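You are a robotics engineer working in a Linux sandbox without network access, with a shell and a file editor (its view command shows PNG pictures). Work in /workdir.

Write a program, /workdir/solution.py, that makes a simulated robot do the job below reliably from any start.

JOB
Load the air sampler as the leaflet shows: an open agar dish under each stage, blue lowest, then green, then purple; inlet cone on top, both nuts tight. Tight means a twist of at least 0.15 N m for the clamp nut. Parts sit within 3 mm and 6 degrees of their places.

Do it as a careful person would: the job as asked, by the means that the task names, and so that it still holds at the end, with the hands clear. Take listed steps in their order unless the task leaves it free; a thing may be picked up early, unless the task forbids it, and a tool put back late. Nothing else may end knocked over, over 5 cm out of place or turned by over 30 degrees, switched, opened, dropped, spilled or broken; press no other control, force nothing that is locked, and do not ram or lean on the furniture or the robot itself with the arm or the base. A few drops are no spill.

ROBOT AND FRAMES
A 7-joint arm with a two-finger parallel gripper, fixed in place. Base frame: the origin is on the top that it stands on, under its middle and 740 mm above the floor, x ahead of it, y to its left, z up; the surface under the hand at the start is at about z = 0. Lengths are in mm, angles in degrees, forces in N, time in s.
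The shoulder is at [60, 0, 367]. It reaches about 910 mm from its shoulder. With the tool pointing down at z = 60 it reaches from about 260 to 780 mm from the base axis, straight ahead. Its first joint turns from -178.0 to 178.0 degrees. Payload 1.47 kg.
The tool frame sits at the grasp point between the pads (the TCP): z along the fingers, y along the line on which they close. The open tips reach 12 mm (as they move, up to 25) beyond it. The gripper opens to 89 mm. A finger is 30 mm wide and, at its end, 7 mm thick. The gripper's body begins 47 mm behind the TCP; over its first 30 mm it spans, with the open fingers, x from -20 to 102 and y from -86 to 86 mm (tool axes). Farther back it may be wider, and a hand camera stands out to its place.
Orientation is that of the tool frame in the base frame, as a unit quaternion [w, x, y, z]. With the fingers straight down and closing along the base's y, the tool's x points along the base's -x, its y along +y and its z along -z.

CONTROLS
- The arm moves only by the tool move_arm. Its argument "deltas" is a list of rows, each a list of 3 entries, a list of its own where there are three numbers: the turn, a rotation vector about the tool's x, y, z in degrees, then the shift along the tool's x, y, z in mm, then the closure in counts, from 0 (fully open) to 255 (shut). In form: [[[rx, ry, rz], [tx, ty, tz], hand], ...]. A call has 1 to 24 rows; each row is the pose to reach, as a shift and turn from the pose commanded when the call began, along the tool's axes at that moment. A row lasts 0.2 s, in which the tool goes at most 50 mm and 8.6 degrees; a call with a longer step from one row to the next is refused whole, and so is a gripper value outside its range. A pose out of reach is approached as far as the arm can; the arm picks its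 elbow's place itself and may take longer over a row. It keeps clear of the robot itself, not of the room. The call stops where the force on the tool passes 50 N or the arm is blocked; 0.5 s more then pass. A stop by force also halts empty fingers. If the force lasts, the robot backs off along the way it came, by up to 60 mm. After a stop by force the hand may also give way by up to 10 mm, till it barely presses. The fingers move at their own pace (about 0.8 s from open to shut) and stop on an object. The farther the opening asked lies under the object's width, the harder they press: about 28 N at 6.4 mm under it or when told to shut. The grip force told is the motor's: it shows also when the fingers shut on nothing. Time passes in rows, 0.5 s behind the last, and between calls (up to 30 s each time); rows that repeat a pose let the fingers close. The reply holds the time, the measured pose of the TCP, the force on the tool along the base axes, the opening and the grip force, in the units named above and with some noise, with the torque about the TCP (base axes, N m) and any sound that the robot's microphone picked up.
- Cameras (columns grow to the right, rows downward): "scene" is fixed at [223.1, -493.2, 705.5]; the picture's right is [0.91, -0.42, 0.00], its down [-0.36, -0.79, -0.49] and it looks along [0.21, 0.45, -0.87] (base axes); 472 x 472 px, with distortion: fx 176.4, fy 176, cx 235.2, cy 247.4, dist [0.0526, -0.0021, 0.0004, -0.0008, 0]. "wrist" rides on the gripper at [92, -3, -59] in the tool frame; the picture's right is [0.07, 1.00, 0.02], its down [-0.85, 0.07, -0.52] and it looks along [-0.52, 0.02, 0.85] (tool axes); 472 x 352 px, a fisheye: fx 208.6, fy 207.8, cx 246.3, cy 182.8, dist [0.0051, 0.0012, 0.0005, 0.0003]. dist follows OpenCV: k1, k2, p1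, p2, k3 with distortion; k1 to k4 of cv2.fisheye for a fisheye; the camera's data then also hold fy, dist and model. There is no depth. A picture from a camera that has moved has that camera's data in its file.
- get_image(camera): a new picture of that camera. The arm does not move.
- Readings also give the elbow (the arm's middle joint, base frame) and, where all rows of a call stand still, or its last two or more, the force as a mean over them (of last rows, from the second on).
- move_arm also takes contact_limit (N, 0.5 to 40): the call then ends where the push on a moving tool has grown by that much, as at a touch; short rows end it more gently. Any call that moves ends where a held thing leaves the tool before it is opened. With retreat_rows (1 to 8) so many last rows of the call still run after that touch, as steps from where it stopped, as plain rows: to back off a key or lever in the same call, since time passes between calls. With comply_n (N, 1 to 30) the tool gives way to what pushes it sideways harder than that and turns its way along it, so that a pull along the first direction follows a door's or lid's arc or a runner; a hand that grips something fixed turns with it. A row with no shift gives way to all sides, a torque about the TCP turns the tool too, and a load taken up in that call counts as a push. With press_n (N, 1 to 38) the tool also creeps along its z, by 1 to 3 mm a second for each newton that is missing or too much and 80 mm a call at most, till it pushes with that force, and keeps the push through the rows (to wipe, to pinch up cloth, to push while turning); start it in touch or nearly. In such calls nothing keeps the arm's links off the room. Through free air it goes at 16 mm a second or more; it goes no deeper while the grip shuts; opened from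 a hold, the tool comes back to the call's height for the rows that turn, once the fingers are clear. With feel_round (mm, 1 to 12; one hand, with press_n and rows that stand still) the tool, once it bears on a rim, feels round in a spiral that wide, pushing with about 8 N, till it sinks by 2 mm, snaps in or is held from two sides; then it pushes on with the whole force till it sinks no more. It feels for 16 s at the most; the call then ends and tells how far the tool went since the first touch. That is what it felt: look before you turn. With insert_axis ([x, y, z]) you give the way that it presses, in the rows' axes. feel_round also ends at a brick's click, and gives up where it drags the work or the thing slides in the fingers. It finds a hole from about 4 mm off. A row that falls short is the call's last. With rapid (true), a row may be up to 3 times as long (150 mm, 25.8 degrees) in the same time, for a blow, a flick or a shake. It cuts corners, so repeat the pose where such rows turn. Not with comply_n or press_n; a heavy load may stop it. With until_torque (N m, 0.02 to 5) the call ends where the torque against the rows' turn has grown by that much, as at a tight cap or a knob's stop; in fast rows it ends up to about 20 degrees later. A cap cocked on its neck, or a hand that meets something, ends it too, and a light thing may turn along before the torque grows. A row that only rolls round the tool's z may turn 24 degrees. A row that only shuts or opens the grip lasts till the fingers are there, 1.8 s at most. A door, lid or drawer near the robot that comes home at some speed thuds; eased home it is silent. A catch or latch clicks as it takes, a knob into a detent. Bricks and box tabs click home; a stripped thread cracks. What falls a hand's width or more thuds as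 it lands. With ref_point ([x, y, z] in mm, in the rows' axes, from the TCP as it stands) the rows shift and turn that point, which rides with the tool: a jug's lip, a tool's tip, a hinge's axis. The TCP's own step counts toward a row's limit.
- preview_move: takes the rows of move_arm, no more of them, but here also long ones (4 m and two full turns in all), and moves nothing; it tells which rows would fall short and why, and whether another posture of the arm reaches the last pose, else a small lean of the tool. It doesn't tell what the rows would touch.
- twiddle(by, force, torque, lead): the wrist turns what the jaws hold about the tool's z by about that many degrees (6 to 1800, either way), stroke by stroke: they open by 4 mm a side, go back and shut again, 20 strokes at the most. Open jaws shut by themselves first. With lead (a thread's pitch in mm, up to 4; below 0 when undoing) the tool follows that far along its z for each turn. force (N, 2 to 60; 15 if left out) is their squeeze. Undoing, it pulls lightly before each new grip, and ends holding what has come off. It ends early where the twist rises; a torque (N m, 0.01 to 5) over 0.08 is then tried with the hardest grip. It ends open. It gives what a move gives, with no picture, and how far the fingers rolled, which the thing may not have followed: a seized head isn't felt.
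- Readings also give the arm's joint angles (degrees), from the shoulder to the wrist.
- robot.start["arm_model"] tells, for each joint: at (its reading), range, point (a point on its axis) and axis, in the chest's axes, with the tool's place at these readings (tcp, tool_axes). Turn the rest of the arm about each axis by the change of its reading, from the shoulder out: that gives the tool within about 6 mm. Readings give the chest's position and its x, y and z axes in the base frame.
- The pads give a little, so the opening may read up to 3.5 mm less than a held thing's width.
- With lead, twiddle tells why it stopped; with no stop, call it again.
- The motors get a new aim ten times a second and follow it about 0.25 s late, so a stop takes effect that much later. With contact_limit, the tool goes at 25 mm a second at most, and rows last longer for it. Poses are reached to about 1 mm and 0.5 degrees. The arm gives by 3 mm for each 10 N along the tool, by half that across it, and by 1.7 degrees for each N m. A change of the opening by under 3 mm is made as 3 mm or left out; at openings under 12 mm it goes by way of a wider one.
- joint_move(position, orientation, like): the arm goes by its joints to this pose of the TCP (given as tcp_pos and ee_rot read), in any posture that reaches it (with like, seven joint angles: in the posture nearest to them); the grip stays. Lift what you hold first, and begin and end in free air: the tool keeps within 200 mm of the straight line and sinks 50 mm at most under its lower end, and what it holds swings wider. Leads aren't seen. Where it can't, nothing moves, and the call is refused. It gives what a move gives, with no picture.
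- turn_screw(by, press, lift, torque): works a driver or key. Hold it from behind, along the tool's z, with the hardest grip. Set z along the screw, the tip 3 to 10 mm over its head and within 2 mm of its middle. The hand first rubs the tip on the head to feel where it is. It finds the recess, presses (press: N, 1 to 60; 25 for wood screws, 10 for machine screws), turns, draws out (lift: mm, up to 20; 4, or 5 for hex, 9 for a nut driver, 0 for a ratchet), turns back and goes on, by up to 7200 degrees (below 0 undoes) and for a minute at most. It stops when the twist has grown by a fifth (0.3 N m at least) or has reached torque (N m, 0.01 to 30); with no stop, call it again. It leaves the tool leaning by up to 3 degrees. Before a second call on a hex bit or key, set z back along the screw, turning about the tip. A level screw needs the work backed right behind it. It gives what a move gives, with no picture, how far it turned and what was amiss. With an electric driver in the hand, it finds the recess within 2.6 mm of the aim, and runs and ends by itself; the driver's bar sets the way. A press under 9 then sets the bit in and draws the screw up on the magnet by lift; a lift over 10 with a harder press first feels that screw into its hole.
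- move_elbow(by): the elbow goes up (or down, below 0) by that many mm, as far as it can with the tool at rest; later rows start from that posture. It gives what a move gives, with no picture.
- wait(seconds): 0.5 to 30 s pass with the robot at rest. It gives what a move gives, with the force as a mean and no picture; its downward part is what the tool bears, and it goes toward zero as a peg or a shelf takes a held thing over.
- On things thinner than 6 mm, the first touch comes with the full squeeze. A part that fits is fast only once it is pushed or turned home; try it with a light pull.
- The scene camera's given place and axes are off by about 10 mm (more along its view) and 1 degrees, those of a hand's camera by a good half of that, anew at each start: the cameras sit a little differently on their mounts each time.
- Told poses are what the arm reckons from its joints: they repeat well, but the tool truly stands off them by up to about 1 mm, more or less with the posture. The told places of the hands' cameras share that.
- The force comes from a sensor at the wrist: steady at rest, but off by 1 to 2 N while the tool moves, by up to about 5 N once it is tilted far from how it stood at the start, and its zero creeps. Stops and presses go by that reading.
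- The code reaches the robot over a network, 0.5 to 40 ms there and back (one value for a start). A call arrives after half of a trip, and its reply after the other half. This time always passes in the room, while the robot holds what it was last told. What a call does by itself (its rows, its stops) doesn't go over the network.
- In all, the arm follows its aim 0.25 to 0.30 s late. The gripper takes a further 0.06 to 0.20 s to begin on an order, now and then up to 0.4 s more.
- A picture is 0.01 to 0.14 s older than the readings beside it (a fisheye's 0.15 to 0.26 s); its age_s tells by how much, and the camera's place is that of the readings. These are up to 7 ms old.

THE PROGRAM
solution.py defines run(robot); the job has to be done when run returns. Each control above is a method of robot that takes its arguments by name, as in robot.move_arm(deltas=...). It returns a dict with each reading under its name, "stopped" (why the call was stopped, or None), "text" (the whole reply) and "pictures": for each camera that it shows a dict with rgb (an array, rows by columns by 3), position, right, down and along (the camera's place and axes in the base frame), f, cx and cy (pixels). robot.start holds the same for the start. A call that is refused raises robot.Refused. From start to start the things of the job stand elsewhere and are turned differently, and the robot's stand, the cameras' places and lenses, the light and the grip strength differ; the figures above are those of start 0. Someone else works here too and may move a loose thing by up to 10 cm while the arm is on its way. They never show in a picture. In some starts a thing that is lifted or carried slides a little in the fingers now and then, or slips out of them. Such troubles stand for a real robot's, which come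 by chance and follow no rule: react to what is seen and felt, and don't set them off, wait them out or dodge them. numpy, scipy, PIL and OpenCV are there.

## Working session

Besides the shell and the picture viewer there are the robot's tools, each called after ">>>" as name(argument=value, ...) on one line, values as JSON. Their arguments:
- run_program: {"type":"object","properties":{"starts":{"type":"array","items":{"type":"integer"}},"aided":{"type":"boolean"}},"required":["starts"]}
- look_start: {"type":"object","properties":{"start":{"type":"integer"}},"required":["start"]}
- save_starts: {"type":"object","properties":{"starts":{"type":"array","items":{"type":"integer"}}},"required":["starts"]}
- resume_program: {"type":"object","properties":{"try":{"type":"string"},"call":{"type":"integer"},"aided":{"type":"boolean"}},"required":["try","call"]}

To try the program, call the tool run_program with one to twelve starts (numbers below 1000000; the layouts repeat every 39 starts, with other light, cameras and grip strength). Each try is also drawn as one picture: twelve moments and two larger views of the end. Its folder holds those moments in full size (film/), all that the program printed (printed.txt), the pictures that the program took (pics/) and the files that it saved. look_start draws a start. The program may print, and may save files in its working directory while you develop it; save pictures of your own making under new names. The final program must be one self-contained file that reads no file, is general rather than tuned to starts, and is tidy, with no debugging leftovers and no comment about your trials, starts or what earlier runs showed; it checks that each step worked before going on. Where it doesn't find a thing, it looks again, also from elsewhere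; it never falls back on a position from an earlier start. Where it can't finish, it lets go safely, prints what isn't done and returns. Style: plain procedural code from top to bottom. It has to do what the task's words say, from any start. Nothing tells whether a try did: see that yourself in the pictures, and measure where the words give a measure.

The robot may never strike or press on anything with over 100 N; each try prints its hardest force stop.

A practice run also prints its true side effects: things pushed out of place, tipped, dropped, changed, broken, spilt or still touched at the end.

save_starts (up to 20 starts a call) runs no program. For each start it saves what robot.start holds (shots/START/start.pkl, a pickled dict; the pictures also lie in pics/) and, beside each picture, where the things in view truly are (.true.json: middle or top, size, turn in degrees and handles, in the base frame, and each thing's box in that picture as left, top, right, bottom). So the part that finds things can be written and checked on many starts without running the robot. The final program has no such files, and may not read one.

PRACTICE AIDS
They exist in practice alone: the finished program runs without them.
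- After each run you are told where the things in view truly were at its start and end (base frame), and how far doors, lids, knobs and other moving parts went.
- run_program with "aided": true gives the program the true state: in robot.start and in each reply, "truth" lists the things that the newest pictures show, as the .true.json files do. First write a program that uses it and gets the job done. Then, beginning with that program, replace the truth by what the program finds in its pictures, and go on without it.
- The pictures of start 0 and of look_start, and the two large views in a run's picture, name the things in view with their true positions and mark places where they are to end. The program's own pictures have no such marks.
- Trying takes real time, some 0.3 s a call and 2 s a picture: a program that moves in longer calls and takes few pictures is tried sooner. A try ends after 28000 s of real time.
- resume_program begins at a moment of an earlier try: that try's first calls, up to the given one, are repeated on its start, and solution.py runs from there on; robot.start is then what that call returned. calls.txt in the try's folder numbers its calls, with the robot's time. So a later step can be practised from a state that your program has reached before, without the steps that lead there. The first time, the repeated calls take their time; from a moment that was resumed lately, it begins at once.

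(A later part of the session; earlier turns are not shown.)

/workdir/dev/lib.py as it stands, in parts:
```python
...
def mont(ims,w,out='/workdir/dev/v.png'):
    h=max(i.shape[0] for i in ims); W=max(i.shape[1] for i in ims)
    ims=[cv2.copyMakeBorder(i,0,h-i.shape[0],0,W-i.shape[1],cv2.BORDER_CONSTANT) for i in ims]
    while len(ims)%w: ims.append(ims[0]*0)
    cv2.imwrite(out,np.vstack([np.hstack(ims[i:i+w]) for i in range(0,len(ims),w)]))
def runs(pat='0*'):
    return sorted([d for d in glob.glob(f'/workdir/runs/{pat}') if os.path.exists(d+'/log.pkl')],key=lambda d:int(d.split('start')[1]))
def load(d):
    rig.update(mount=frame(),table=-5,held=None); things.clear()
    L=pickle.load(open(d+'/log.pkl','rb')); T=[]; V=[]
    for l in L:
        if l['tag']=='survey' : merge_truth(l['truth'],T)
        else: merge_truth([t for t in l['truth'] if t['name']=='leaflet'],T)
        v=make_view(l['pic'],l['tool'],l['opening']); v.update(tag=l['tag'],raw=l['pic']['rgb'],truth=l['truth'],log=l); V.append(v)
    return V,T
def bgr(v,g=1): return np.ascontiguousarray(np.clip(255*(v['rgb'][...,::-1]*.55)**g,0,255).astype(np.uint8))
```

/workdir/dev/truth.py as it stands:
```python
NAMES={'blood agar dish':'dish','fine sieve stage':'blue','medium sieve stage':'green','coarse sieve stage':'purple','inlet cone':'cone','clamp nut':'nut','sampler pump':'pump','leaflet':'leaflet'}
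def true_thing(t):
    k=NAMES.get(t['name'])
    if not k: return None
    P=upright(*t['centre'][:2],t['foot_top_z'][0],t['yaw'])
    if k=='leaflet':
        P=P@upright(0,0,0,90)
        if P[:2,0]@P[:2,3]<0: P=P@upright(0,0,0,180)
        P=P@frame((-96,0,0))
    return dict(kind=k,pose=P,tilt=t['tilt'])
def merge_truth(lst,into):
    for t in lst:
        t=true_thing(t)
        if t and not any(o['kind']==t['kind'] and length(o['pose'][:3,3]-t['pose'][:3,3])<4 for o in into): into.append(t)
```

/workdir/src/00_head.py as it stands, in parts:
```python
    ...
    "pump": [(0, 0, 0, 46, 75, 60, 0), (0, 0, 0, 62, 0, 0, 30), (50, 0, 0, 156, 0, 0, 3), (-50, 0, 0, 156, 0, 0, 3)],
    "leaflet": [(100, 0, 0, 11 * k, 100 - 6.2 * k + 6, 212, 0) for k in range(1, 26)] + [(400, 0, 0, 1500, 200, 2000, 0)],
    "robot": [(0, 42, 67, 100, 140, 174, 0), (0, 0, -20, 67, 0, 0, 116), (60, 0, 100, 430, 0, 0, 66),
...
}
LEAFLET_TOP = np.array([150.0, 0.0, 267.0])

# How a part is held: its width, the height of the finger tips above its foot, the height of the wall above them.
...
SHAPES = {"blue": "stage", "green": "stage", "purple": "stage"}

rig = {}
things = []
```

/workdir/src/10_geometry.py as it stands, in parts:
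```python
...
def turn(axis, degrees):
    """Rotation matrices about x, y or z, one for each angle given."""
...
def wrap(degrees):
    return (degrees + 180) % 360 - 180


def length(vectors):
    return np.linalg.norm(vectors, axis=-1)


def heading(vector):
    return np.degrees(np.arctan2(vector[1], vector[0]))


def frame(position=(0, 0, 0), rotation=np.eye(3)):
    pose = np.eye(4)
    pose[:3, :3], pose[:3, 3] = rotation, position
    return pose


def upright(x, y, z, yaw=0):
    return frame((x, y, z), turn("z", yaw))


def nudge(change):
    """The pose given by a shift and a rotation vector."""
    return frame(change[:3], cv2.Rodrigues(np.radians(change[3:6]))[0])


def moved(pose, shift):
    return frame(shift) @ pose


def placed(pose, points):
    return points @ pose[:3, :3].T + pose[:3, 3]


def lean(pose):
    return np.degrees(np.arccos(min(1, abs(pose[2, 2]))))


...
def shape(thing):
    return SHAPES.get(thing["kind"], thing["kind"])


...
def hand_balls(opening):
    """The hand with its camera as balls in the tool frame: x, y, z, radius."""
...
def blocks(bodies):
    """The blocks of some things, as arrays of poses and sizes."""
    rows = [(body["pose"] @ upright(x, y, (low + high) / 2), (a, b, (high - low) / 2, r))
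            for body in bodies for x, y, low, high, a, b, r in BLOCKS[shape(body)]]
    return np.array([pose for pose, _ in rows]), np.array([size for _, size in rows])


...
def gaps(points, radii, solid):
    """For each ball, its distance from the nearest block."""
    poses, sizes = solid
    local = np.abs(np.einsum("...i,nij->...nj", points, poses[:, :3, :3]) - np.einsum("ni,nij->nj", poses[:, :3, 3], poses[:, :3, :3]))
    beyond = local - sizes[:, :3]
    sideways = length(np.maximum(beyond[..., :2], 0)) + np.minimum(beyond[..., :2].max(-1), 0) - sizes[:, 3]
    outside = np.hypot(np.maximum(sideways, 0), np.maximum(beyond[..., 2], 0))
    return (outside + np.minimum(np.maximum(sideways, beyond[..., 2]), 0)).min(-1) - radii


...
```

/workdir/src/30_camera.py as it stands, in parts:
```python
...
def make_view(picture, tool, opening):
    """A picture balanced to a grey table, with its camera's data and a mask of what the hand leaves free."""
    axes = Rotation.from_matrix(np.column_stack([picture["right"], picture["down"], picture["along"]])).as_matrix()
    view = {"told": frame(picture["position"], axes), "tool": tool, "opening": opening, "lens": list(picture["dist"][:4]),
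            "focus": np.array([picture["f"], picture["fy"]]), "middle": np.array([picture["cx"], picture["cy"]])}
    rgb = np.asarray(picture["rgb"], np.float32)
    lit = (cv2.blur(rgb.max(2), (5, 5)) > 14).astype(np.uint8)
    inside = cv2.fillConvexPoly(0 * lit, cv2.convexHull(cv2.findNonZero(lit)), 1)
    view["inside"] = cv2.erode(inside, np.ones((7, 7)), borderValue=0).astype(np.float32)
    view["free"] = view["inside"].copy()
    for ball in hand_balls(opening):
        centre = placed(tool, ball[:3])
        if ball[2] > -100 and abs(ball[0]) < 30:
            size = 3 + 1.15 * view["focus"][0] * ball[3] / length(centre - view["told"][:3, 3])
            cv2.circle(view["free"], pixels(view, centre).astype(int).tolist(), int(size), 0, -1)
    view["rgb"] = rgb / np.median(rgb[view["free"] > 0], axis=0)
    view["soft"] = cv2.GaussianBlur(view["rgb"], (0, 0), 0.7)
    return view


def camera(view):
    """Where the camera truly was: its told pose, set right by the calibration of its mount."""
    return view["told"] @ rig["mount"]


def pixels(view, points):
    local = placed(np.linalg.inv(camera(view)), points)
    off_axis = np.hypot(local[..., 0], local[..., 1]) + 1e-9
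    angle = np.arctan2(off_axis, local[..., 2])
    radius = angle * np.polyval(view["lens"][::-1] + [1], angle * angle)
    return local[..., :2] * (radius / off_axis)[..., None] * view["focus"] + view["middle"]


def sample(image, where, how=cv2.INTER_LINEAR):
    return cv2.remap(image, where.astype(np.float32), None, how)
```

View /workdir/dev/v.png

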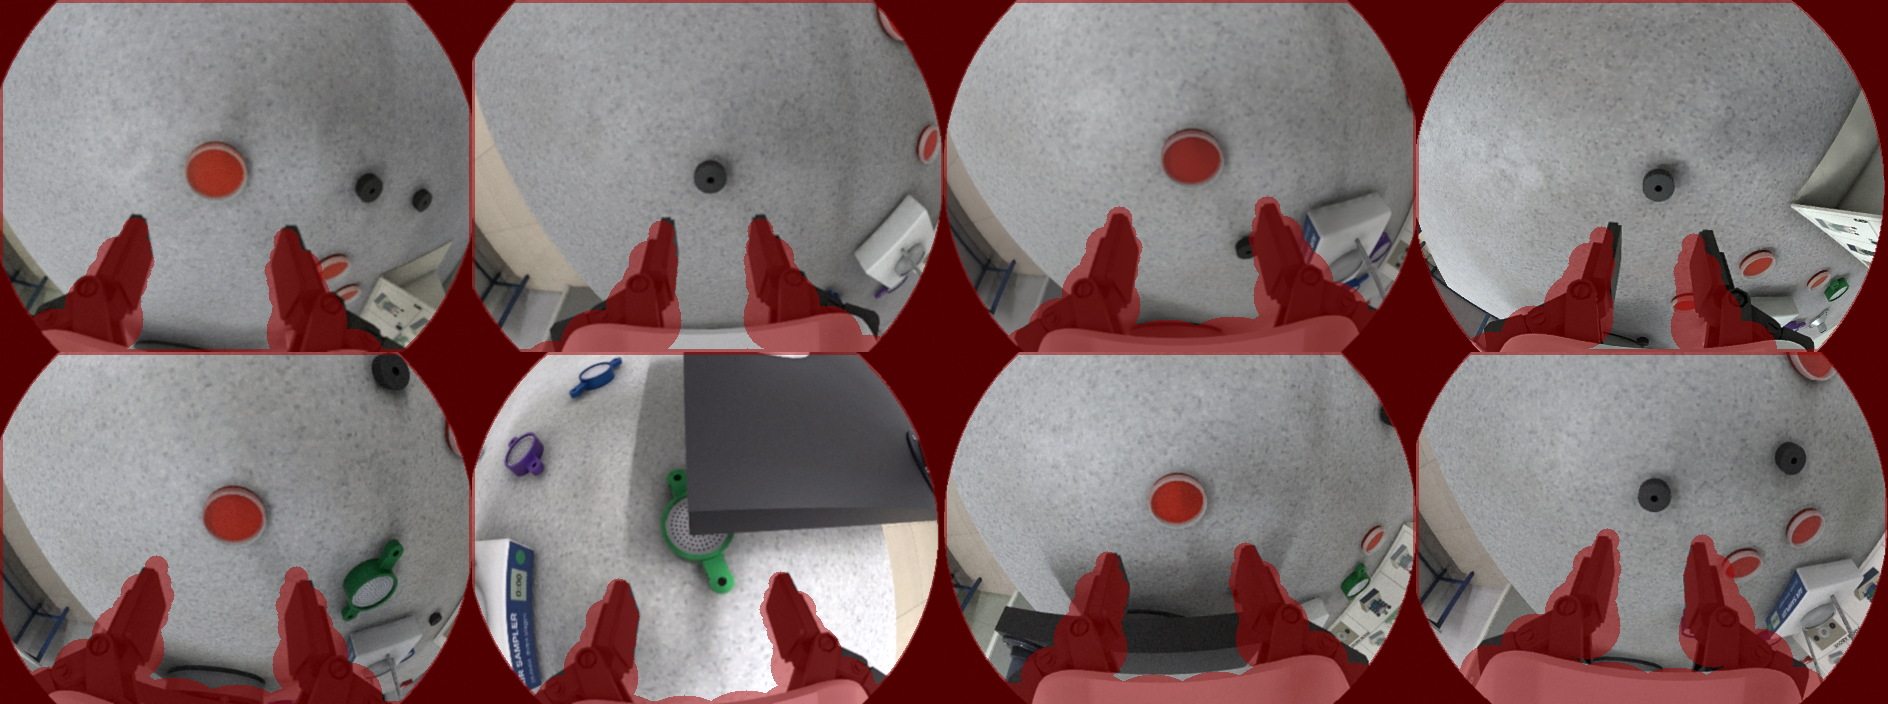

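```bash
cd /workdir && python3 - <<'E'
s=open('src/00_head.py').read()
s=s.replace('''    "leaflet":''','''    "jar": [(0, 0, 0, 108, 0, 0, 36)],
    "leaflet":''')
s=s.replace('LEAFLET_TOP = np.array([150.0, 0.0, 267.0])\n','')
s=s.replace('''
rig = {}''','''
# The patch that marks a thing: its height, radii that lie on it, radii that lie beside it. Without a hue it is dark.
MARKS = {"stage": (18, (28,), (14, 42)), "dish": (6, (8, 18), (31,)), "nut": (12, (8,), (21,)),
         "cone": (50, (5,), (14,)), "jar": (106, (8, 20), (34,))}
HUES = {"dish": -30, "jar": -25, "purple": 57, "blue": 125, "green": 183}

rig = {}''')
open('src/00_head.py','w').write(s)
s=open('src/30_camera.py').read()
a=s.index('    view["free"] = view["inside"].copy()'); b=s.index('def camera(view)')
s=s[:a]+'''    view["rgb"] = cv2.GaussianBlur(rgb / np.median(rgb[beside_hand(view) > 0], axis=0), (0, 0), 0.7)
    return view


def beside_hand(view):
    """A mask of the pixels that the hand does not cover."""
    mask = view["inside"].copy()
    for ball in hand_balls(view["opening"]):
        centre = placed(view["tool"], ball[:3])
        if ball[2] > -100 and abs(ball[0]) < 30:
            size = 4 + 1.15 * view["focus"][0] * ball[3] / length(centre - view["told"][:3, 3])
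            cv2.circle(mask, pixels(view, centre).astype(int).tolist(), int(size), 0, -1)
    return mask


'''+s[b:]
s=s.replace("with its camera's data and a mask of what the hand leaves free","with its camera's data")
open('src/30_camera.py','w').write(s)
E
cat > src/40_vision.py <<'E'


# ---------------------------------------------------------------- outlines, and finding and fitting them

def ring(radius, z, x=0, first=0, last=360):
    """Points along a level arc, each with its tangent."""
    count = max(10, int(radius * (last - first) / 170))
    axes = turn("z", first + (last - first) * (np.arange(count) + 0.5) / count)
    return np.hstack([axes[:, :, 0] * radius + (x, 0, z), axes[:, :, 1]])


def bar(a, b, count):
    """Points along a straight edge, each with its tangent."""
    along = np.subtract(b, a)
    return np.array([[*(a + along * (k + 0.5) / count), *(along / length(along))] for k in range(count)])


def outline(name, eye=(0, 0, 1e4)):
    """The edges of a shape in its own frame, with the sides of its cylinders as they show from the eye."""
    edges, posts = [], []
    if name in ("stage", "cone"):
        low, high = (7, 17) if name == "stage" else (0, 10)
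        for s in (1, -1):
            edges += [ring(3.5, high, 50 * s)] + [ring(9.75, z, 50 * s, -10 - 90 * s, 190 - 90 * s) for z in (low, high)]
            edges += [bar((31 * s, y, z), (45 * s, y, z), 5) for y in (8.8, -8.8) for z in (low, high)]
    if name == "stage":
        edges += [ring(30, 24), ring(26.1, 24), ring(30, 0)]
        posts = [(0, 30, 1, 23)]
    elif name == "cone":
        edges += [ring(12.5, 50), ring(9.2, 50), ring(30, 10), ring(30, 0)]
        posts = [(0, 12.5, 26, 49)]
    elif name == "nut":
        edges, posts = [ring(13.5, 17), ring(3, 17), ring(13.5, 5)], [(0, 13.5, 5, 17)]
    elif name == "dish":
        edges = [ring(25, 13), ring(25, 0), ring(23.3, 5.3, 0, heading(eye) + 110, heading(eye) + 250),
                 ring(23.3, 13, 0, heading(eye) - 70, heading(eye) + 70)]
    elif name == "jar":
        edges = [ring(26.5, 106)]
    elif name == "pump":
        edges = [ring(30, 62), ring(26.1, 62)]
        for s in (1, -1):
            edges += [bar((-70, 59.2 * s, 45.7), (70, 59.2 * s, 45.7), 24), bar((74.3 * s, -55, 45.7), (74.3 * s, 55, 45.7), 20)]
        posts = [(50, 3, 66, 155), (-50, 3, 66, 155)]
    elif name == "leaflet":
        edges = [bar((0, -210, 3), (0, 210, 3), 16)] + [bar((0, y, 3), (100, y, 179), 8) for y in (210, -210)]
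    elif name == "fingers":
        for s in (1, -1):
            y, tip = s * FINGER[0], FINGER[1]
            edges += [bar((FINGER[2], y, tip), (FINGER[3], y, tip), 10), bar((FINGER[3], y, tip - 2), (FINGER[3], y, tip - 26), 8),
                      bar((FINGER[2], y + s, tip), (FINGER[2], y + 6 * s, tip), 4)]
    for x, radius, low, high in posts:
        away = np.subtract(eye, (x, 0, 0))[:2]
        if length(away) > 1.2 * radius:
            sides = heading(away) + np.degrees(np.arccos(radius / length(away))) * np.array([1, -1])
            edges += [bar(p + (x, 0, low), p + (x, 0, high), (high - low) // 3) for p in turn("z", sides)[:, :, 0] * radius]
    return np.vstack(edges)


def in_sight(view, points, solid, heights=(1, 2, 4, 7, 11, 16, 22, 29, 37, 46, 58, 72, 90, 110)):
    """Whether the lines from points up to the camera pass all blocks."""
    sight = camera(view)[:3, 3] - points
    shares = np.minimum(np.array(heights) / np.maximum(sight[..., 2:], 30), 0.9)
    return gaps(points[..., None, :] + sight[..., None, :] * shares[..., None], 0, solid).min(-1) > -0.1


def edge_field(rgb):
    """For each pixel the direction of its edge, as a doubled angle, of a length between 0 (none) and 1 (clear)."""
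    shade = np.log(rgb + 0.15)
    gx, gy = cv2.Scharr(shade, -1, 1, 0, scale=1 / 32), cv2.Scharr(shade, -1, 0, 1, scale=1 / 32)
    xx, yy, xy = (cv2.transform(product, np.full((1, 3), 1 / 3)) for product in (gx * gx, gy * gy, gx * gy))
    return np.stack([xx - yy, 2 * xy]) / (xx + yy + 0.03 ** 2)


def mark_field(rgb, kind, cell):
    """For each pixel, how well it agrees with a thing's mark, between 0 and 1."""
    red, green, blue = cv2.split(np.log(rgb + 0.08))
    if kind in HUES:
        strength, hue = cv2.cartToPolar(red - green, blue - (red + green) / 2, angleInDegrees=True)
        return np.clip(strength / 0.25 - 0.4, 0, 1) * np.clip(3 - np.abs(wrap(hue - HUES[kind])) / 11, 0, 1)
    size = int(21 / cell) * 2 + 1
    return np.clip((cv2.morphologyEx(green, cv2.MORPH_CLOSE, np.ones((size, size))) - green - 0.1) / 0.5, 0, 1)


def seen_from_above(views, weights, grid, height, feature):
    """The weighted mean over the views of a feature of their pictures, each laid onto a level plane."""
    points = np.dstack([grid, np.full(grid.shape[:2], rig["table"] + height)])
    return sum(feature(sample(view["rgb"], pixels(view, points))) * weight for view, weight in zip(views, weights))


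def view_weights(views, grid, height, solid):
    """How much each view has to say on each cell of a level grid; the shares add up to nearly 1 where it is well seen."""
    points = np.dstack([grid, np.full(grid.shape[:2], rig["table"] + height)])[1::3, 1::3]
    weights = []
    for view in views:
        sight = camera(view)[:3, 3] - points
        sharpness = (400 * np.maximum(sight[..., 2], 0) / length(sight) ** 2) ** 2
        weight = sharpness * sample(beside_hand(view), pixels(view, points)) * in_sight(view, points, solid, (25, 55, 85))
        weights.append(cv2.resize(weight.astype(np.float32), grid.shape[1::-1]))
    return np.array(weights) / (sum(weights) + 0.04)


def table_grid(centre, half, cell):
    """Cells round a point, a multiple of three of them each way."""
    steps = [cell * np.arange(-3 * (h // (3 * cell)), 3 * (h // (3 * cell))) for h in np.broadcast_to(half, 2)]
    return np.dstack(np.meshgrid(centre[0] + steps[0], centre[1] + steps[1]))


def gather(fields, offsets, factors):
    """The sum of the fields, each taken at the offsets (in cells) and times its factor there."""
    offsets = np.round(offsets).astype(int)
    edge = np.abs(offsets).max()
    rows, columns = fields[0].shape
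    total = np.zeros((rows, columns), np.float32)
    for field, column in zip(fields, factors):
        field = np.pad(field, edge)
        for (x, y), factor in zip(offsets + edge, column):
            cv2.scaleAdd(field[y:y + rows, x:x + columns], float(factor), total, total)
    return total


def search(kind, views, centre, half, others, count=1):
    """The likeliest places of a kind of thing on the table round a point, clear of the others, each with its score."""
    name = SHAPES.get(kind, kind)
    cell = 4 if kind == "leaflet" else 2 if np.max(half) < 250 else 3
    grid = table_grid(centre, half, cell)
    edges = outline(name)
    if name in ("stage", "cone", "dish", "nut"):
        edges = edges[edges[:, 2] >= 10]
    solid = blocks([{"kind": "robot", "pose": frame()}] + [t for t in others if t["kind"] == "pump"])
    weights = view_weights(views, grid, edges[:, 2].mean(), solid)
    views, weights = [v for v, w in zip(views, weights) if w.max() > 0.1], [w for w in weights if w.max() > 0.1]
    if not views:
        return []
    levels = [(edges[edges[:, 2] == z], seen_from_above(views, weights, grid, z, edge_field)) for z in np.unique(edges[:, 2])]
    yaws = {"stage": range(0, 180, 6), "cone": range(0, 180, 6), "pump": range(0, 180, 3), "leaflet": np.arange(-100, 100, 1.5)}
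    best, best_yaw = np.full(grid.shape[:2], -1, np.float32), np.zeros(grid.shape[:2])
    for yaw in yaws.get(name, [0]):
        score = 0
        for level, field in levels:
            doubled = 2 * np.radians(heading(level[:, 3:].T) + yaw + 90)
            score += gather(field, level[:, :2] @ turn("z", -yaw)[:2, :2] / cell, np.array([np.cos(doubled), np.sin(doubled)]) / len(edges))
        best_yaw[score > best] = yaw
        best = np.maximum(best, score)
    if name in MARKS:
        height, on, beside = MARKS[name]
        field = seen_from_above(views, weights, grid, height, lambda rgb: mark_field(rgb, kind, cell))
        for radii, sign in ((on, 1), (beside, -1)):
            spots = np.vstack([ring(r, 0)[:, :2] for r in radii])
            best += gather([field], spots / cell, [np.full(len(spots), sign * 0.5 / len(spots))])
    found = []
    for _ in range(30):
        peak = np.unravel_index(best.argmax(), best.shape)
        thing = {"kind": kind, "pose": upright(*grid[peak], rig["table"], best_yaw[peak]), "score": best[peak]}
        best[length(grid - grid[peak]) < 26] = -1
        taken = blocks([{"kind": "robot", "pose": frame()}] + others + found)
        if gaps(thing["pose"][:3, 3] + (0, 0, 9), 0, taken) > 8:
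            found.append(thing)
            if len(found) == count:
                break
    return found


def edge_misses(view, pose, edges, reach):
    """Look across each edge for its likeness in the picture: the miss in pixels, its rate with the pose, and a weight."""
    steps = np.vstack([np.zeros(3), np.eye(3)])[:, None] * 0.1
    spots = pixels(view, placed(pose, edges[:, :3] + steps))
    rates = (spots[1:] - spots[0]).transpose(1, 2, 0) / 0.1
    across = np.einsum("nij,nj->ni", rates, edges[:, 3:])[:, ::-1] * (1, -1)
    across /= length(across)[:, None] + 1e-9
    offsets = np.arange(-reach - 0.75, reach + 0.8, 0.25)
    profile = sample(view["rgb"], spots[0][:, None] + across[:, None] * offsets[:, None], cv2.INTER_LANCZOS4)
    slope, offsets = length(profile[:, 4:] - profile[:, :-4]), offsets[3:-3]
    crest = (slope[:, 1:-1] >= slope[:, :-2]) & (slope[:, 1:-1] > slope[:, 2:])
    peak = (crest * slope[:, 1:-1] * np.exp(-(offsets / reach) ** 2)).argmax(1)
    each = np.arange(len(edges))
    before, top, after = (slope[each, peak + k] for k in range(3))
    misses = offsets[peak] + 0.125 * np.clip((after - before) / (2 * top - before - after + 1e-9), -1, 1)
    contrast = crest[each, peak] * top / (profile.mean((1, 2)) + 0.3)
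    push = np.einsum("ni,nij->nj", across, rates)
    return misses, np.hstack([push, np.radians(np.cross(edges[:, :3], push))]), contrast ** 2 / (contrast ** 2 + 0.06 ** 2)


def visible_edges(view, thing):
    """The edges of a thing that a view shows, past itself, the other things and the hand."""
    edges = outline(shape(thing), placed(np.linalg.inv(thing["pose"]), camera(view)[:3, 3]))
    points = placed(thing["pose"], edges[:, :3])
    shown = sample(view["inside"] if thing is rig["held"] else beside_hand(view), pixels(view, points)[None])[0] > 0.9
    shown &= in_sight(view, points, blocks([thing])) | (edges[:, 2] == 5.3)
    if shown.any() and thing is not rig["held"]:
        near = [t for t in things if t is not thing and t["kind"] != "leaflet" and length((t["pose"] - thing["pose"])[:2, 3]) < 220]
        shown &= in_sight(view, points, blocks([{"kind": "robot", "pose": frame()}] + near))
    return edges[shown]


def twist_map(pose):
    """Turns a small shift and turn given in one frame into the same in another, in which the first has this pose."""
    axes, lever = pose[:3, :3], np.radians(np.cross(pose[:3, 3], pose[:3, :3].T).T)
    return np.block([[axes, lever], [np.zeros((3, 3)), axes]])


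def fit(bodies, views, spread=(9, 9, 0.05, 0.01, 0.01, 9), reaches=(5, 4, 3, 2, 2, 1.5, 1.5, 1.5), calibrate=False):
    """Shift and turn things, each within its spread, till their outlines lie on the pictures' edges.

    With calibrate, the camera's mount and the table's height are set right along with them. Each thing
    gets a "match": the share of its outline that was found again.
    """
    sightings = [(i, j, visible_edges(view, thing)) for i, thing in enumerate(bodies) for j, view in enumerate(views)
                 if length((view["told"] - thing["pose"])[:2, 3]) < 150 + view["told"][2, 3]]
    sightings = [sighting for sighting in sightings if len(sighting[2]) > 8]
    sigma = np.r_[np.array([5, 5, 5, 0.7, 0.7, 0.7, 10]) * (1 if calibrate else 1e-4), np.tile(spread, len(bodies)),
                  np.tile([0.3, 0.3, 0.3, 0.05, 0.05, 0.05], len(views)) * (1 if len(views) > 1 else 1e-3)]
    total = np.zeros(len(sigma))
    for reach in reaches:
        normal, pull = np.diag(sigma ** -2.0), -total / sigma ** 2
        tally = np.zeros((len(bodies), 2))
        for i, j, edges in sightings + [(None, j, outline("fingers")) for j in range(len(views)) if calibrate]:
            pose = views[j]["tool"] if i is None else bodies[i]["pose"]
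            by_camera = -twist_map(np.linalg.inv(pose) @ camera(views[j]))
            share = np.zeros((6, len(sigma)))
            share[:, :6] = by_camera
            if i is not None:
                sway = slice(7 + 6 * (len(bodies) + j), 13 + 6 * (len(bodies) + j))
                share[:3, 6], share[:, 7 + 6 * i:13 + 6 * i], share[:, sway] = pose[2, :3], np.eye(6), by_camera
                pose = pose @ nudge(by_camera @ total[sway])
            misses, rates, weights = edge_misses(views[j], pose, edges, reach)
            if i is not None:
                tally[i] += (weights * (np.abs(misses) < 1)).sum(), len(edges)
            rates, weights = rates @ share, 2 * weights / (1 + (3 * misses / reach) ** 2)
            normal += rates.T @ (rates * weights[:, None])
            pull += rates.T @ (misses * weights)
        step = np.linalg.solve(normal, pull)
        total += step
        rig["mount"], rig["table"] = rig["mount"] @ nudge(step), rig["table"] + step[6]
        for i, thing in enumerate(bodies):
            thing["pose"] = moved(thing["pose"], (0, 0, step[6])) @ nudge(step[7 + 6 * i:])
            thing["match"] = tally[i, 0] / (tally[i, 1] + 4)
E
sed -i 's/^rig = {}/FINGER = [44.35, 12, 15, -15]\nrig = {}/' src/00_head.py
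cat >> dev/lib.py <<'E'
def vec(T): return np.r_[T[:3,3],Rotation.from_matrix(T[:3,:3]).as_rotvec(degrees=True)]
def crop(v,P,size=360,pad=10,draw=True,label='',g=.8):
    u=pixels(v,P); c=(u.max(0)+u.min(0))/2; h=(u.max(0)-u.min(0)).max()/2+pad; s=size/2/h
    im=cv2.warpAffine(bgr(v,g),np.array([[s,0,size/2-s*c[0]],[0,s,size/2-s*c[1]]]),(size,size),flags=cv2.INTER_CUBIC)
    if draw:
        for p in u: cv2.circle(im,tuple(int(round(a)) for a in size/2+s*(p-c)),1,(0,255,255),-1)
    cv2.putText(im,label,(3,14),0,.45,(0,0,255)); return im
def err(t,T):
    c=[o for o in T if o['kind']==t['kind']]
    if not c: return np.zeros(3)*np.nan
    o=min(c,key=lambda o:length((o['pose']-t['pose'])[:2,3]))
    return np.r_[(t['pose']-o['pose'])[:2,3],0 if t['kind'] in('dish','nut') else wrap(2*(heading(t['pose'][:3,0])-heading(o['pose'][:3,0])))/2]
E
cd dev; cat > t1.py <<'E'
from lib import *
ims=[]
for d in runs()[:8]:
    V,T=load(d); S=[v for v in V if v['tag']=='survey']
    fit([],S,reaches=(14,12,8,6,4,3,2,2),calibrate=True); print(d[-8:],vec(rig['mount']))
    e=outline('fingers')
    for k in(0,1): ims.append(crop(S[3],placed(S[3]['tool'],e[k*22:k*22+22,:3]),300,14,g=.5))
mont(ims,6)
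E
python3 t1.py
```

```text
9_start1 [-1.23  3.79  0.79  0.12  0.09  0.12]
9_start2 [-2.42  1.88 -9.51 -0.12  0.32  0.34]
9_start3 [ 0.78 -1.33  0.93  0.26 -0.5   0.1 ]
9_start6 [-7.39  4.01  0.56 -0.15  0.15 -0.21]
9_start9 [ 0.11 -3.29 13.1  -0.44  0.03 -0.2 ]
_start10 [-0.39 -0.04  0.24 -0.36 -0.49  0.42]
_start12 [-3.28 -0.49 -2.02 -0.33  0.22 -0.78]
_start13 [ 1.66 -3.14 -2.22 -0.26  0.29 -0.04]
```

View /workdir/dev/v.png

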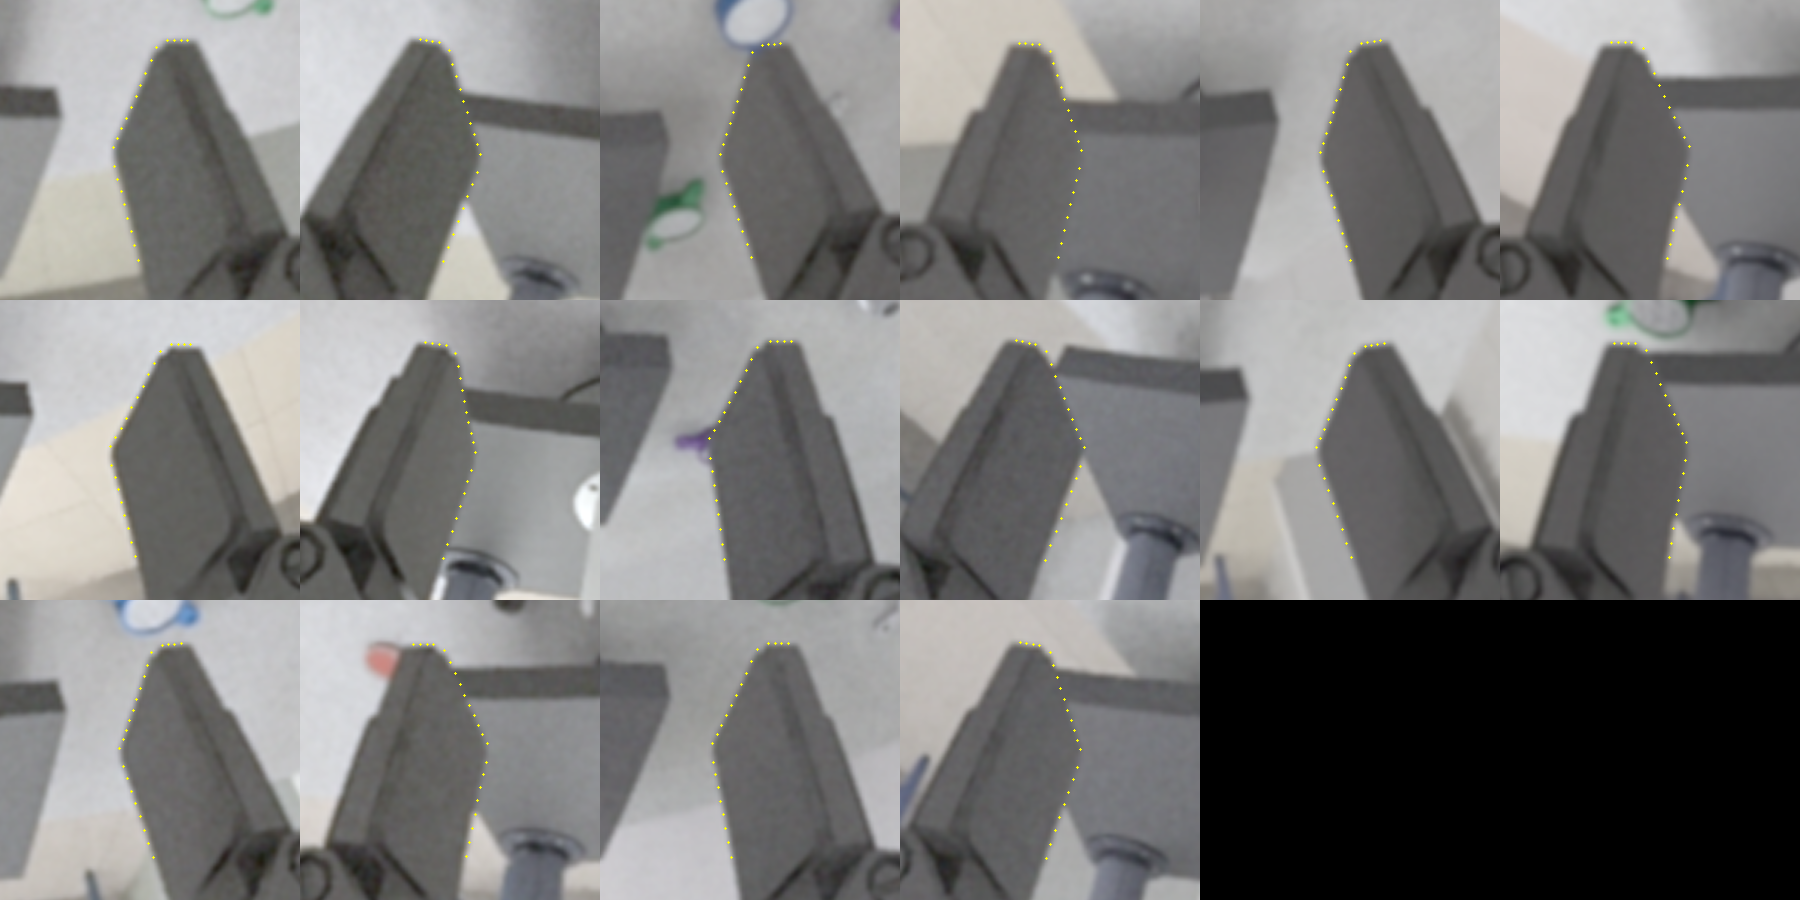

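```bash
cd /workdir && sed -i 's/np.array(\[5, 5, 5, 0.7, 0.7, 0.7, 10\])/np.array([5, 5, 8, 0.6, 0.6, 0.6, 10])/' src/40_vision.py && cat >> src/40_vision.py <<'E'


def calibrate_on_fingers(views):
    """Find how the camera sits on its mount from the open fingers, which stand dark in every picture."""
    view, shade = views[0], np.mean([view["rgb"].mean(2) for view in views], axis=0)
    edge = outline("fingers")[:, :3]
    inward = np.column_stack([0 * edge[:, 0], 2 * np.sign(edge[:, 1]), -2 * (edge[:, 0] == 15)])
    shifts = np.mgrid[-15:16:1.5, -15:16:1.5, -27:28:3].reshape(3, -1).T
    outer, inner = (sample(shade, pixels(view, placed(view["tool"], edge + side) - shifts[:, None] @ camera(view)[:3, :3].T))
                    for side in (-inward, inward))
    rig["mount"] = rig["mount"] @ frame(shifts[np.log((outer + 0.1) / (inner + 0.1)).mean(1).argmax()])
    fit([], views, calibrate=True)
E
cd dev; cat > t2.py <<'E'
from lib import *
for d in runs(sys.argv[1])[int(sys.argv[2])::2]:
    V,T=load(d); S=[v for v in V if v['tag']=='survey']; t0=time.time()
    calibrate_on_fingers(S); m0=vec(rig['mount']); out=[]
    C,H=(340,50),(580,780)
    for k in('blue','green','purple'): things.extend(search(k,S,C,H,things))
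    fit(things,S,calibrate=True); m1=vec(rig['mount']); z1=rig['table']; things.clear()
    for k,n in(('pump',1),('leaflet',1),('blue',1),('green',1),('purple',1),('cone',1),('dish',3),('nut',2),('jar',1)):
        f=search(k,S,C,H,things,n+1); things.extend(f[:n]); out.append(f"{k} {f[n-1]['score']:.2f}/{f[n]['score'] if len(f)>n else 0:.2f}"+''.join(f' BAD{err(t,T)}' for t in f[:n] if np.abs(err(t,T)).max()>7))
    B=[t for t in things if t['kind'] not in('leaflet','jar')]
    fit(B,S,calibrate=True); E=np.array([err(t,T) for t in B])
    print(d[-8:],m0,m1,vec(rig['mount']),'z',round(z1,2),round(rig['table'],2),T[0]['pose'][2,3],'maxerr',np.abs(E).max(0),round(time.time()-t0),'s\n    ',' '.join(out),flush=True)
E
export OMP_NUM_THREADS=1; python3 t2.py '009*' 0 > a.txt & python3 t2.py '009*' 1 > b.txt; wait; cat a.txt b.txt
```

```text
9_start1 [-1.25  3.89  0.69  0.19  0.11  0.14] [-1.39  4.28  0.43  0.47  0.19  0.14] [-1.27  4.03  0.55  0.31  0.1   0.09] z -14.09 -12.27 -7.0 maxerr [1.49 3.76 0.38] 27 s
     pump 0.47/0.25 leaflet 0.68/0.43 blue 1.00/0.70 green 0.92/0.58 purple 0.74/0.36 cone 0.94/0.43 dish 1.16/0.55 nut 1.01/0.52 jar 0.40/0.37
9_start3 [ 0.64 -1.36  0.95  0.25 -0.43  0.09] [ 0.85 -0.71  0.61  0.64 -0.54  0.08] [ 0.82 -0.93  0.7   0.51 -0.53  0.07] z -12.45 -11.37 -8.0 maxerr [2.82 1.7  0.54] 28 s
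     pump 0.44/0.24 leaflet 0.65/0.40 blue 1.06/0.72 green 1.00/0.66 purple 0.88/0.33 cone 1.03/0.37 dish 1.19/0.65 nut 0.98/0.50 jar 0.63/0.40
9_start9 [ 0.39 -3.27 13.13 -0.43 -0.09 -0.16] [ 0.03 -2.55 12.67  0.07  0.07 -0.23] [ 0.09 -2.65 12.71  0.01  0.04 -0.22] z -12.39 -11.84 -8.0 maxerr [3.53 1.12 0.47] 26 s
     pump 0.42/0.22 leaflet 0.72/0.41 blue 1.06/0.72 green 1.01/0.68 purple 0.98/0.31 cone 0.95/0.34 dish 1.24/0.57 nut 1.11/0.47 jar 0.48/0.34
_start12 [-3.13 -0.06 -2.22 -0.07  0.16 -0.76] [-3.82  0.48 -2.47  0.25  0.45 -0.82] [-3.84  0.35 -2.44  0.17  0.45 -0.85] z -9.09 -8.47 -4.0 maxerr [1.79 2.45 0.5 ] 25 s
     pump 0.43/0.25 leaflet 0.67/0.39 blue 1.06/0.72 green 0.98/0.71 purple 0.97/0.41 cone 0.95/0.42 dish 1.29/0.59 nut 1.05/0.48 jar 0.82/0.59
_start18 [-2.71 -0.51  8.64 -0.39 -0.05 -0.01] [-2.56  0.46  8.    0.35 -0.13  0.  ] [-2.45  0.07  8.25  0.05 -0.19 -0.01] z -12.25 -9.38 -6.0 maxerr [2.85 1.59 0.4 ] 25 s
     pump 0.39/0.26 leaflet 0.63/0.38 blue 1.09/0.69 green 0.91/0.69 purple 0.92/0.32 cone 1.05/0.36 dish 1.14/0.67 nut 0.91/0.52 jar 0.61/0.41
_start30 [-1.17 -0.11  5.17 -0.11 -0.14  0.01] [-1.17  0.83  4.7   0.46 -0.15 -0.03] [-1.17  0.24  4.92  0.12 -0.16 -0.04] z -16.58 -13.1 -10.0 maxerr [1.97 2.33 0.23] 23 s
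     pump 0.44/0.23 leaflet 0.64/0.45 blue 0.98/0.68 green 0.97/0.54 purple 0.73/0.36 cone 1.04/0.38 dish 1.25/0.69 nut 1.00/0.51 jar 0.60/0.44
9_start2 [-2.4   2.17 -9.67  0.05  0.3   0.33] [ -2.6    3.53 -10.34   0.79   0.35   0.26] [ -2.6    2.97 -10.08   0.48   0.34   0.21] z -14.65 -11.62 -9.0 maxerr [3.38 2.77 0.58] 27 s
     pump 0.50/0.22 leaflet 0.67/0.34 blue 1.01/0.73 green 0.99/0.73 purple 0.91/0.36 cone 1.02/0.39 dish 1.16/0.53 nut 0.98/0.54 jar 0.51/0.41
9_start6 [-7.48  4.14  0.51 -0.07  0.18 -0.22] [-7.49  4.83  0.1   0.33  0.15 -0.32] [-7.53  4.85  0.03  0.35  0.15 -0.36] z -6.62 -6.32 -2.0 maxerr [2.65 1.55 0.5 ] 27 s
     pump 0.46/0.26 leaflet 0.70/0.38 blue 1.13/0.72 green 1.01/0.71 purple 0.97/0.32 cone 0.95/0.41 dish 1.27/0.50 nut 0.86/0.59 jar 1.13/0.43
_start10 [-0.6   0.16  0.14 -0.23 -0.39  0.4 ] [-0.06  1.16 -0.49  0.41 -0.61  0.5 ] [ 0.03  0.9  -0.4   0.26 -0.66  0.48] z -7.99 -6.48 -3.0 maxerr [2.7  1.75 0.38] 26 s
     pump 0.49/0.21 leaflet 0.65/0.45 blue 0.99/0.67 green 0.79/0.67 purple 0.94/0.34 cone 0.83/0.37 dish 1.21/0.61 nut 0.71/0.53 jar 0.47/0.46
_start13 [ 1.76 -2.82 -2.35 -0.08  0.25 -0.03] [ 1.61 -2.57 -2.5   0.08  0.31 -0.06] [ 1.72 -2.95 -2.35 -0.15  0.27 -0.03] z -12.96 -10.99 -9.0 maxerr [4.38 2.09 0.45] 25 s
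     pump 0.44/0.24 leaflet 0.57/0.33 blue 1.07/0.69 green 0.96/0.67 purple 0.93/0.35 cone 1.14/0.34 dish 1.19/0.55 nut 1.10/0.49 jar 0.42/0.34
_start22 [ 1.28 -5.09  1.61 -0.12  0.14 -0.25] [ 1.39 -4.15  0.99  0.45  0.09 -0.27] [ 1.42 -4.3   1.02  0.37  0.06 -0.3 ] z -5.04 -4.05 0.0 maxerr [2.05 1.32 0.38] 25 s
     pump 0.43/0.25 leaflet 0.70/0.41 blue 1.07/0.74 green 1.01/0.67 purple 0.92/0.33 cone 1.00/0.44 dish 1.06/0.60 nut 1.13/0.50 jar 0.83/0.48
_start35 [-1.43  0.05 -3.4  -0.11  0.54  0.83] [-1.6   0.72 -3.76  0.29  0.58  0.77] [-1.43  0.29 -3.62  0.04  0.5   0.72] z -12.07 -9.66 -6.0 maxerr [3.18 1.95 0.45] 24 s
     pump 0.38/0.28 leaflet 0.51/0.41 blue 1.07/0.71 green 0.99/0.63 purple 0.86/0.32 cone 0.85/0.31 dish 1.13/0.64 nut 0.74/0.53 jar 0.70/0.42
```

```bash
cd /workdir/dev; cat > ref.py <<'E'
from lib import *
def rays(v,uv):
    m=(uv-v['middle'])/v['focus']; d=length(m)+1e-9; t=d.copy()
    for _ in range(6): t=d/np.polyval(v['lens'][::-1]+[1],t*t)
    return np.c_[m*(np.sin(t)/d)[:,None],np.cos(t)]
def plane(v,r,z):
    C=camera(v); d=r@C[:3,:3].T; return C[:3,3]+d*((z-C[2,3])/d[:,2])[:,None]
def matches(a,b,z,T):
    res=max(a['told'][2,3],b['told'][2,3])/230; c=(a['tool'][:2,3]+b['tool'][:2,3])/2
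    g=np.arange(-220,220)*res; P=np.dstack([*np.meshgrid(g+c[0],g+c[1]),np.full((440,440),z)]); I=[]; out=[]
    for v in(a,b):
        u=pixels(v,P); im=sample(np.log(v['raw'].astype(np.float32).mean(2)+8),u,cv2.INTER_CUBIC); s=camera(v)[:3,3]-P
        I.append((cv2.GaussianBlur(im,(0,0),.9)-cv2.GaussianBlur(im,(0,0),4),(sample(beside_hand(v),u)>.9)&(s[...,2]/length(s)>.55)))
    s=5;h=18
    for i in range(h+s,440-h-s,24):
        for j in range(h+s,440-h-s,24):
            w=np.s_[i-h:i+h+1,j-h:j+h+1]
            if not(I[0][1][w].all() and I[1][1][w].all()) or np.abs(I[0][0][w]).max()>.14: continue
            m=cv2.matchTemplate(I[1][0][i-h-s:i+h+s+1,j-h-s:j+h+s+1],I[0][0][w],cv2.TM_CCOEFF_NORMED); _,mx,_,(x,y)=cv2.minMaxLoc(m)
            if mx<.45 or x in(0,2*s) or y in(0,2*s): continue
            dx=(m[y,x-1]-m[y,x+1])/(2*(m[y,x-1]+m[y,x+1]-2*mx)); dy=(m[y-1,x]-m[y+1,x])/(2*(m[y-1,x]+m[y+1,x]-2*mx))
            out.append(np.r_[pixels(a,P[i,j]),pixels(b,P[i,j]+np.array([x+dx-s,y+dy-s,0])*res)])
    out=np.array(out).reshape(-1,4); return rays(a,out[:,:2]),rays(b,out[:,2:])
if __name__=='__main__':
  for d in runs(sys.argv[1])[int(sys.argv[2])::2]:
    V,T=load(d); S=[v for v in V if v['tag']=='survey']; calibrate_on_fingers(S); M0=rig['mount']; z=T[0]['pose'][2,3]
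    W=[v for v in V if v['tag'] in('cal','pump') or v['tag'].startswith('hover') and lean(v['tool'])<5]
    M=[(a,b,*matches(a,b,z,T)) for i,a in enumerate(W) for b in W[i+1:] if length((a['tool']-b['tool'])[:2,3])<250]; M=[m for m in M if len(m[2])>3]
    zt=(np.linalg.inv(camera(V[0]))@V[0]['tool'])[:3,2]
    def res(x):
        rig['mount']=M0@nudge(x); return np.concatenate([(plane(a,ra,x[6])-plane(b,rb,x[6]))[:,:2].ravel()*(1 if a['tag']==b['tag'] and a['tag'][0]!='h' else .3) for a,b,ra,rb in M]+[[x[:3]@zt*5]])
    r=least_squares(res,np.r_[np.zeros(6),z],loss='soft_l1',f_scale=.2); res(r.x)
    Rt=(np.linalg.inv(V[0]['tool'])@camera(V[0]))[:3,:3]
    D=np.linalg.inv(V[0]['tool'])@camera(V[0])@np.linalg.inv(V[0]['told']@M0)@V[0]['tool']
    print(d[-8:],len(r.fun)//2,vec(rig['mount']),'fingers in tool',vec(D),'z',round(r.x[6],2),z,np.median(np.abs(r.fun)).round(2),V[0]['opening'],flush=True)
    pickle.dump((rig['mount'],r.x[6]),open(d+'/ref.pkl','wb'))
E
export OMP_NUM_THREADS=1; python3 ref.py '009*' 0 > a.txt & python3 ref.py '009*' 1 > b.txt; wait; cat a.txt b.txt
```

```text
9_start1 2825 [-0.83  3.39  0.44  0.13 -0.02  0.1 ] fingers in tool [ 0.52  0.21 -0.11  0.12 -0.08  0.03] z -9.41 -7.0 0.11 88.9
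9_start3 2771 [ 1.15 -1.6   0.79  0.39 -0.54  0.13] fingers in tool [0.41 0.34 0.22 0.05 0.15 0.09] z -10.19 -8.0 0.07 88.8
9_start9 1170 [ 0.81 -3.45 12.97 -0.18 -0.02 -0.18] fingers in tool [ 0.47  0.51  0.38 -0.04  0.25 -0.04] z -10.4 -8.0 0.09 89.0
_start12 398 [-3.33 -0.34 -2.42 -0.13  0.34 -0.86] fingers in tool [ 0.28  0.2  -0.11 -0.09 -0.07 -0.18] z -5.29 -4.0 0.05 88.8
_start18 2829 [-2.17 -0.77  8.48 -0.23 -0.15  0.06] fingers in tool [0.42 0.36 0.21 0.04 0.15 0.12] z -7.91 -6.0 0.11 88.8
_start30 3025 [-0.76 -0.6   4.83 -0.03 -0.21 -0.05] fingers in tool [ 0.67  0.33  0.13  0.1   0.07 -0.01] z -12.15 -10.0 0.09 88.9
9_start2 2893 [-2.54  2.01 -9.74  0.33  0.29  0.16] fingers in tool [ 0.56  0.    0.47  0.07  0.29 -0.14] z -10.95 -9.0 0.09 88.8
9_start6 3006 [-6.95  3.97  0.4   0.11  0.16 -0.28] fingers in tool [ 0.46  0.49  0.29  0.06  0.18 -0.04] z -4.48 -2.0 0.1 88.8
_start10 4640 [ 0.41 -0.26 -0.05  0.09 -0.69  0.52] fingers in tool [0.77 0.45 0.54 0.19 0.34 0.24] z -5.81 -3.0 0.07 88.8
_start13 2625 [ 2.18 -3.42 -2.8  -0.15  0.18 -0.02] fingers in tool [ 0.69  0.28 -0.11  0.05 -0.08  0.04] z -10.62 -9.0 0.08 88.9
_start22 2190 [ 2.02 -5.52  1.3   0.06  0.06 -0.16] fingers in tool [0.7  0.48 0.3  0.03 0.17 0.13] z -2.55 0.0 0.07 88.8
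_start35 2484 [-0.91 -0.63 -3.84 -0.06  0.47  0.86] fingers in tool [0.85 0.41 0.08 0.04 0.05 0.06] z -8.48 -6.0 0.1 88.8
```

```bash
cd /workdir/dev; cat > ref2.py <<'E'
from ref import *
for d in runs(sys.argv[1])[int(sys.argv[2])::2]:
    V,T=load(d); M0,z=pickle.load(open(d+'/ref.pkl','rb')); rig['mount']=M0
    W=[v for v in V if v['tag'] in('cal','pump')]
    M=[(a,b,*matches(a,b,z,T)) for i,a in enumerate(W) for b in W[i+1:] if length((a['tool']-b['tool'])[:2,3])<250]; M=[m for m in M if len(m[2])>3]
    M=[(a,b,pixels(a,plane(a,ra,z)),pixels(b,plane(b,rb,z))) for a,b,ra,rb in M]
    c0,f0=V[0]['middle'].copy(),V[0]['focus'].copy(); told=[v['told'] for v in W]
    zt=(np.linalg.inv(camera(V[0]))@V[0]['tool'])[:3,2]
    def res(x):
        rig['mount']=M0@nudge(x)
        for i,v in enumerate(W): v['middle']=c0+x[7:9]; v['focus']=f0+x[9]; v['told']=told[i]@nudge(x[10+6*i:])
        return np.concatenate([(plane(a,rays(a,ra),x[6])-plane(b,rays(b,rb),x[6]))[:,:2].ravel() for a,b,ra,rb in M]+[[x[:3]@zt*5],(x[10:].reshape(-1,6)/[.3,.3,.3,.06,.06,.06]).ravel()*.15])
    r=least_squares(res,np.r_[np.zeros(6),z,np.zeros(3+6*len(W))],loss='soft_l1',f_scale=.2,max_nfev=12)
    print(d[-8:],r.x[:10],r.x[10:].reshape(-1,6).std(0),np.median(np.abs(r.fun)).round(3),flush=True)
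E
export OMP_NUM_THREADS=1; python3 ref2.py '009*' 0 > a.txt & python3 ref2.py '009*' 1 > b.txt; wait; cat a.txt b.txt
```

```text
9_start1 [-0.28  0.77  0.39 -0.04 -0.01 -0.06 -6.92 -0.17  0.21  0.71] [0.81 0.72 0.55 0.08 0.11 0.03] 0.139
9_start3 [ 0.04  5.31  3.34 -0.23  0.4  -0.28  7.31  0.81  1.22  2.2 ] [0.09 0.67 0.15 0.06 0.04 0.01] 0.084
9_start9 [-8.45 19.54 13.42 -0.89  3.42 -4.99 65.07  0.54  2.31  3.85] [0.05 0.08 0.16 0.04 0.03 0.02] 0.115
_start12 [ 0.    0.    0.    0.    0.    0.   -5.29  0.    0.    0.  ] [nan nan nan nan nan nan] 0.0
_start18 [ 0.07 -0.02 -0.01 -0.04 -0.23  0.02 -7.52 -0.74  0.1   0.66] [0.25 0.37 0.31 0.12 0.12 0.05] 0.116
_start30 [ 2.38  4.68  3.39 -0.3  -0.53  1.    4.09  0.76  1.43  2.44] [0.15 0.79 0.17 0.07 0.05 0.03] 0.103
9_start2 [ 0.47  0.94  0.47 -0.06 -0.11  0.1  -7.56 -0.2   0.16  0.8 ] [0.87 0.76 0.74 0.08 0.06 0.02] 0.118
9_start6 [ 0.19  0.81  0.44 -0.2  -0.08  0.09 -0.54 -0.17  0.72  2.44] [0.13 0.25 0.11 0.06 0.03 0.03] 0.083
_start10 [ 0.2   0.95  0.62 -0.09  0.12 -0.04 -3.07  0.53  0.52  0.8 ] [0.96 0.99 0.69 0.03 0.06 0.03] 0.116
_start13 [  0.07  -0.02  -0.02  -0.08   0.12  -0.   -10.11   0.33   0.36   0.92] [0.3  0.3  0.23 0.06 0.1  0.04] 0.1
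_start22 [ 0.26  1.33  0.75 -0.06 -0.03  0.    1.46 -0.09  0.32  0.74] [0.98 0.8  0.46 0.05 0.04 0.03] 0.11
_start35 [ 1.86  4.54  2.87 -0.24 -0.51  0.85  7.32  0.03  1.24  2.88] [0.1  0.73 0.16 0.08 0.09 0.04] 0.102
numpy/_core/_methods.py:222: RuntimeWarning: Degrees of freedom <= 0 for slice
  ret = _var(a, axis=axis, dtype=dtype, out=out, ddof=ddof,
numpy/_core/_methods.py:180: RuntimeWarning: invalid value encountered in divide
  arrmean = um.true_divide(arrmean, div, out=arrmean,
numpy/_core/_methods.py:211: RuntimeWarning: invalid value encountered in divide
  ret = um.true_divide(
```

```bash
cd /workdir/dev; sed -i 's/\[:,:2\].ravel() for a,b,ra,rb in M\]/[:,:2].ravel()*200\/(camera(a)[2,3]+camera(b)[2,3]-2*x[6])*2*(1+x[9]\/200) for a,b,ra,rb in M]/; s/W=\[v for v in V if v\[.tag.\] in(.cal.,.pump.)\]/W=[v for v in V if v["tag"]!="survey" and lean(v["tool"])<5]/' ref2.py; export OMP_NUM_THREADS=1; python3 ref2.py '009*' 0 > a.txt & python3 ref2.py '009*' 1 > b.txt; wait; cat a.txt b.txt
```

```text
9_start1 [ 0.13  0.03  0.02 -0.    0.06 -0.   -9.65  0.09  0.11  0.17] [0.19 0.15 0.29 0.07 0.07 0.04] 0.126
9_start3 [  0.05   0.04   0.02  -0.02   0.17   0.04 -10.46   0.66   0.24   0.05] [0.17 0.16 0.18 0.03 0.04 0.03] 0.074
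9_start9 [  0.28  -0.09  -0.08  -0.     0.14   0.07 -10.92   0.63   0.23   0.29] [0.23 0.33 0.23 0.05 0.05 0.03] 0.111
_start12 [-0.34 -0.15 -0.12 -0.09 -0.04 -0.01 -5.39 -0.34  0.31 -0.27] [0.18 0.25 0.2  0.07 0.07 0.05] 0.09
_start18 [ 0.09 -0.28 -0.17  0.09 -0.26 -0.02 -8.75 -0.63 -0.04  0.26] [0.2  0.14 0.13 0.11 0.1  0.05] 0.098
_start30 [  0.33  -0.2   -0.16  -0.     0.15   0.03 -12.92   0.71   0.16   0.45] [0.19 0.23 0.28 0.07 0.05 0.03] 0.094
9_start2 [  0.25  -0.23  -0.14  -0.03  -0.04   0.03 -11.56  -0.05   0.11   0.36] [0.28 0.24 0.48 0.06 0.05 0.02] 0.1
9_start6 [ 0.06 -0.21 -0.12  0.02  0.03  0.02 -4.97  0.18 -0.05  0.36] [0.19 0.22 0.3  0.05 0.05 0.03] 0.077
_start10 [ 0.14 -0.1   0.21 -0.01  0.06  0.   -6.47  0.37  0.19  0.28] [0.17 0.16 0.24 0.03 0.02 0.02] 0.089
_start13 [  0.18  -0.03  -0.04  -0.01   0.03   0.02 -10.85   0.15   0.08   0.27] [0.23 0.16 0.29 0.04 0.05 0.04] 0.088
_start22 [ 0.09 -0.13 -0.08  0.02 -0.01  0.01 -2.81  0.09  0.02  0.17] [0.15 0.21 0.19 0.06 0.04 0.03] 0.081
_start35 [ 0.13 -0.04 -0.03 -0.01  0.01  0.02 -8.8   0.19 -0.01  0.25] [0.19 0.2  0.24 0.06 0.07 0.04] 0.101
```

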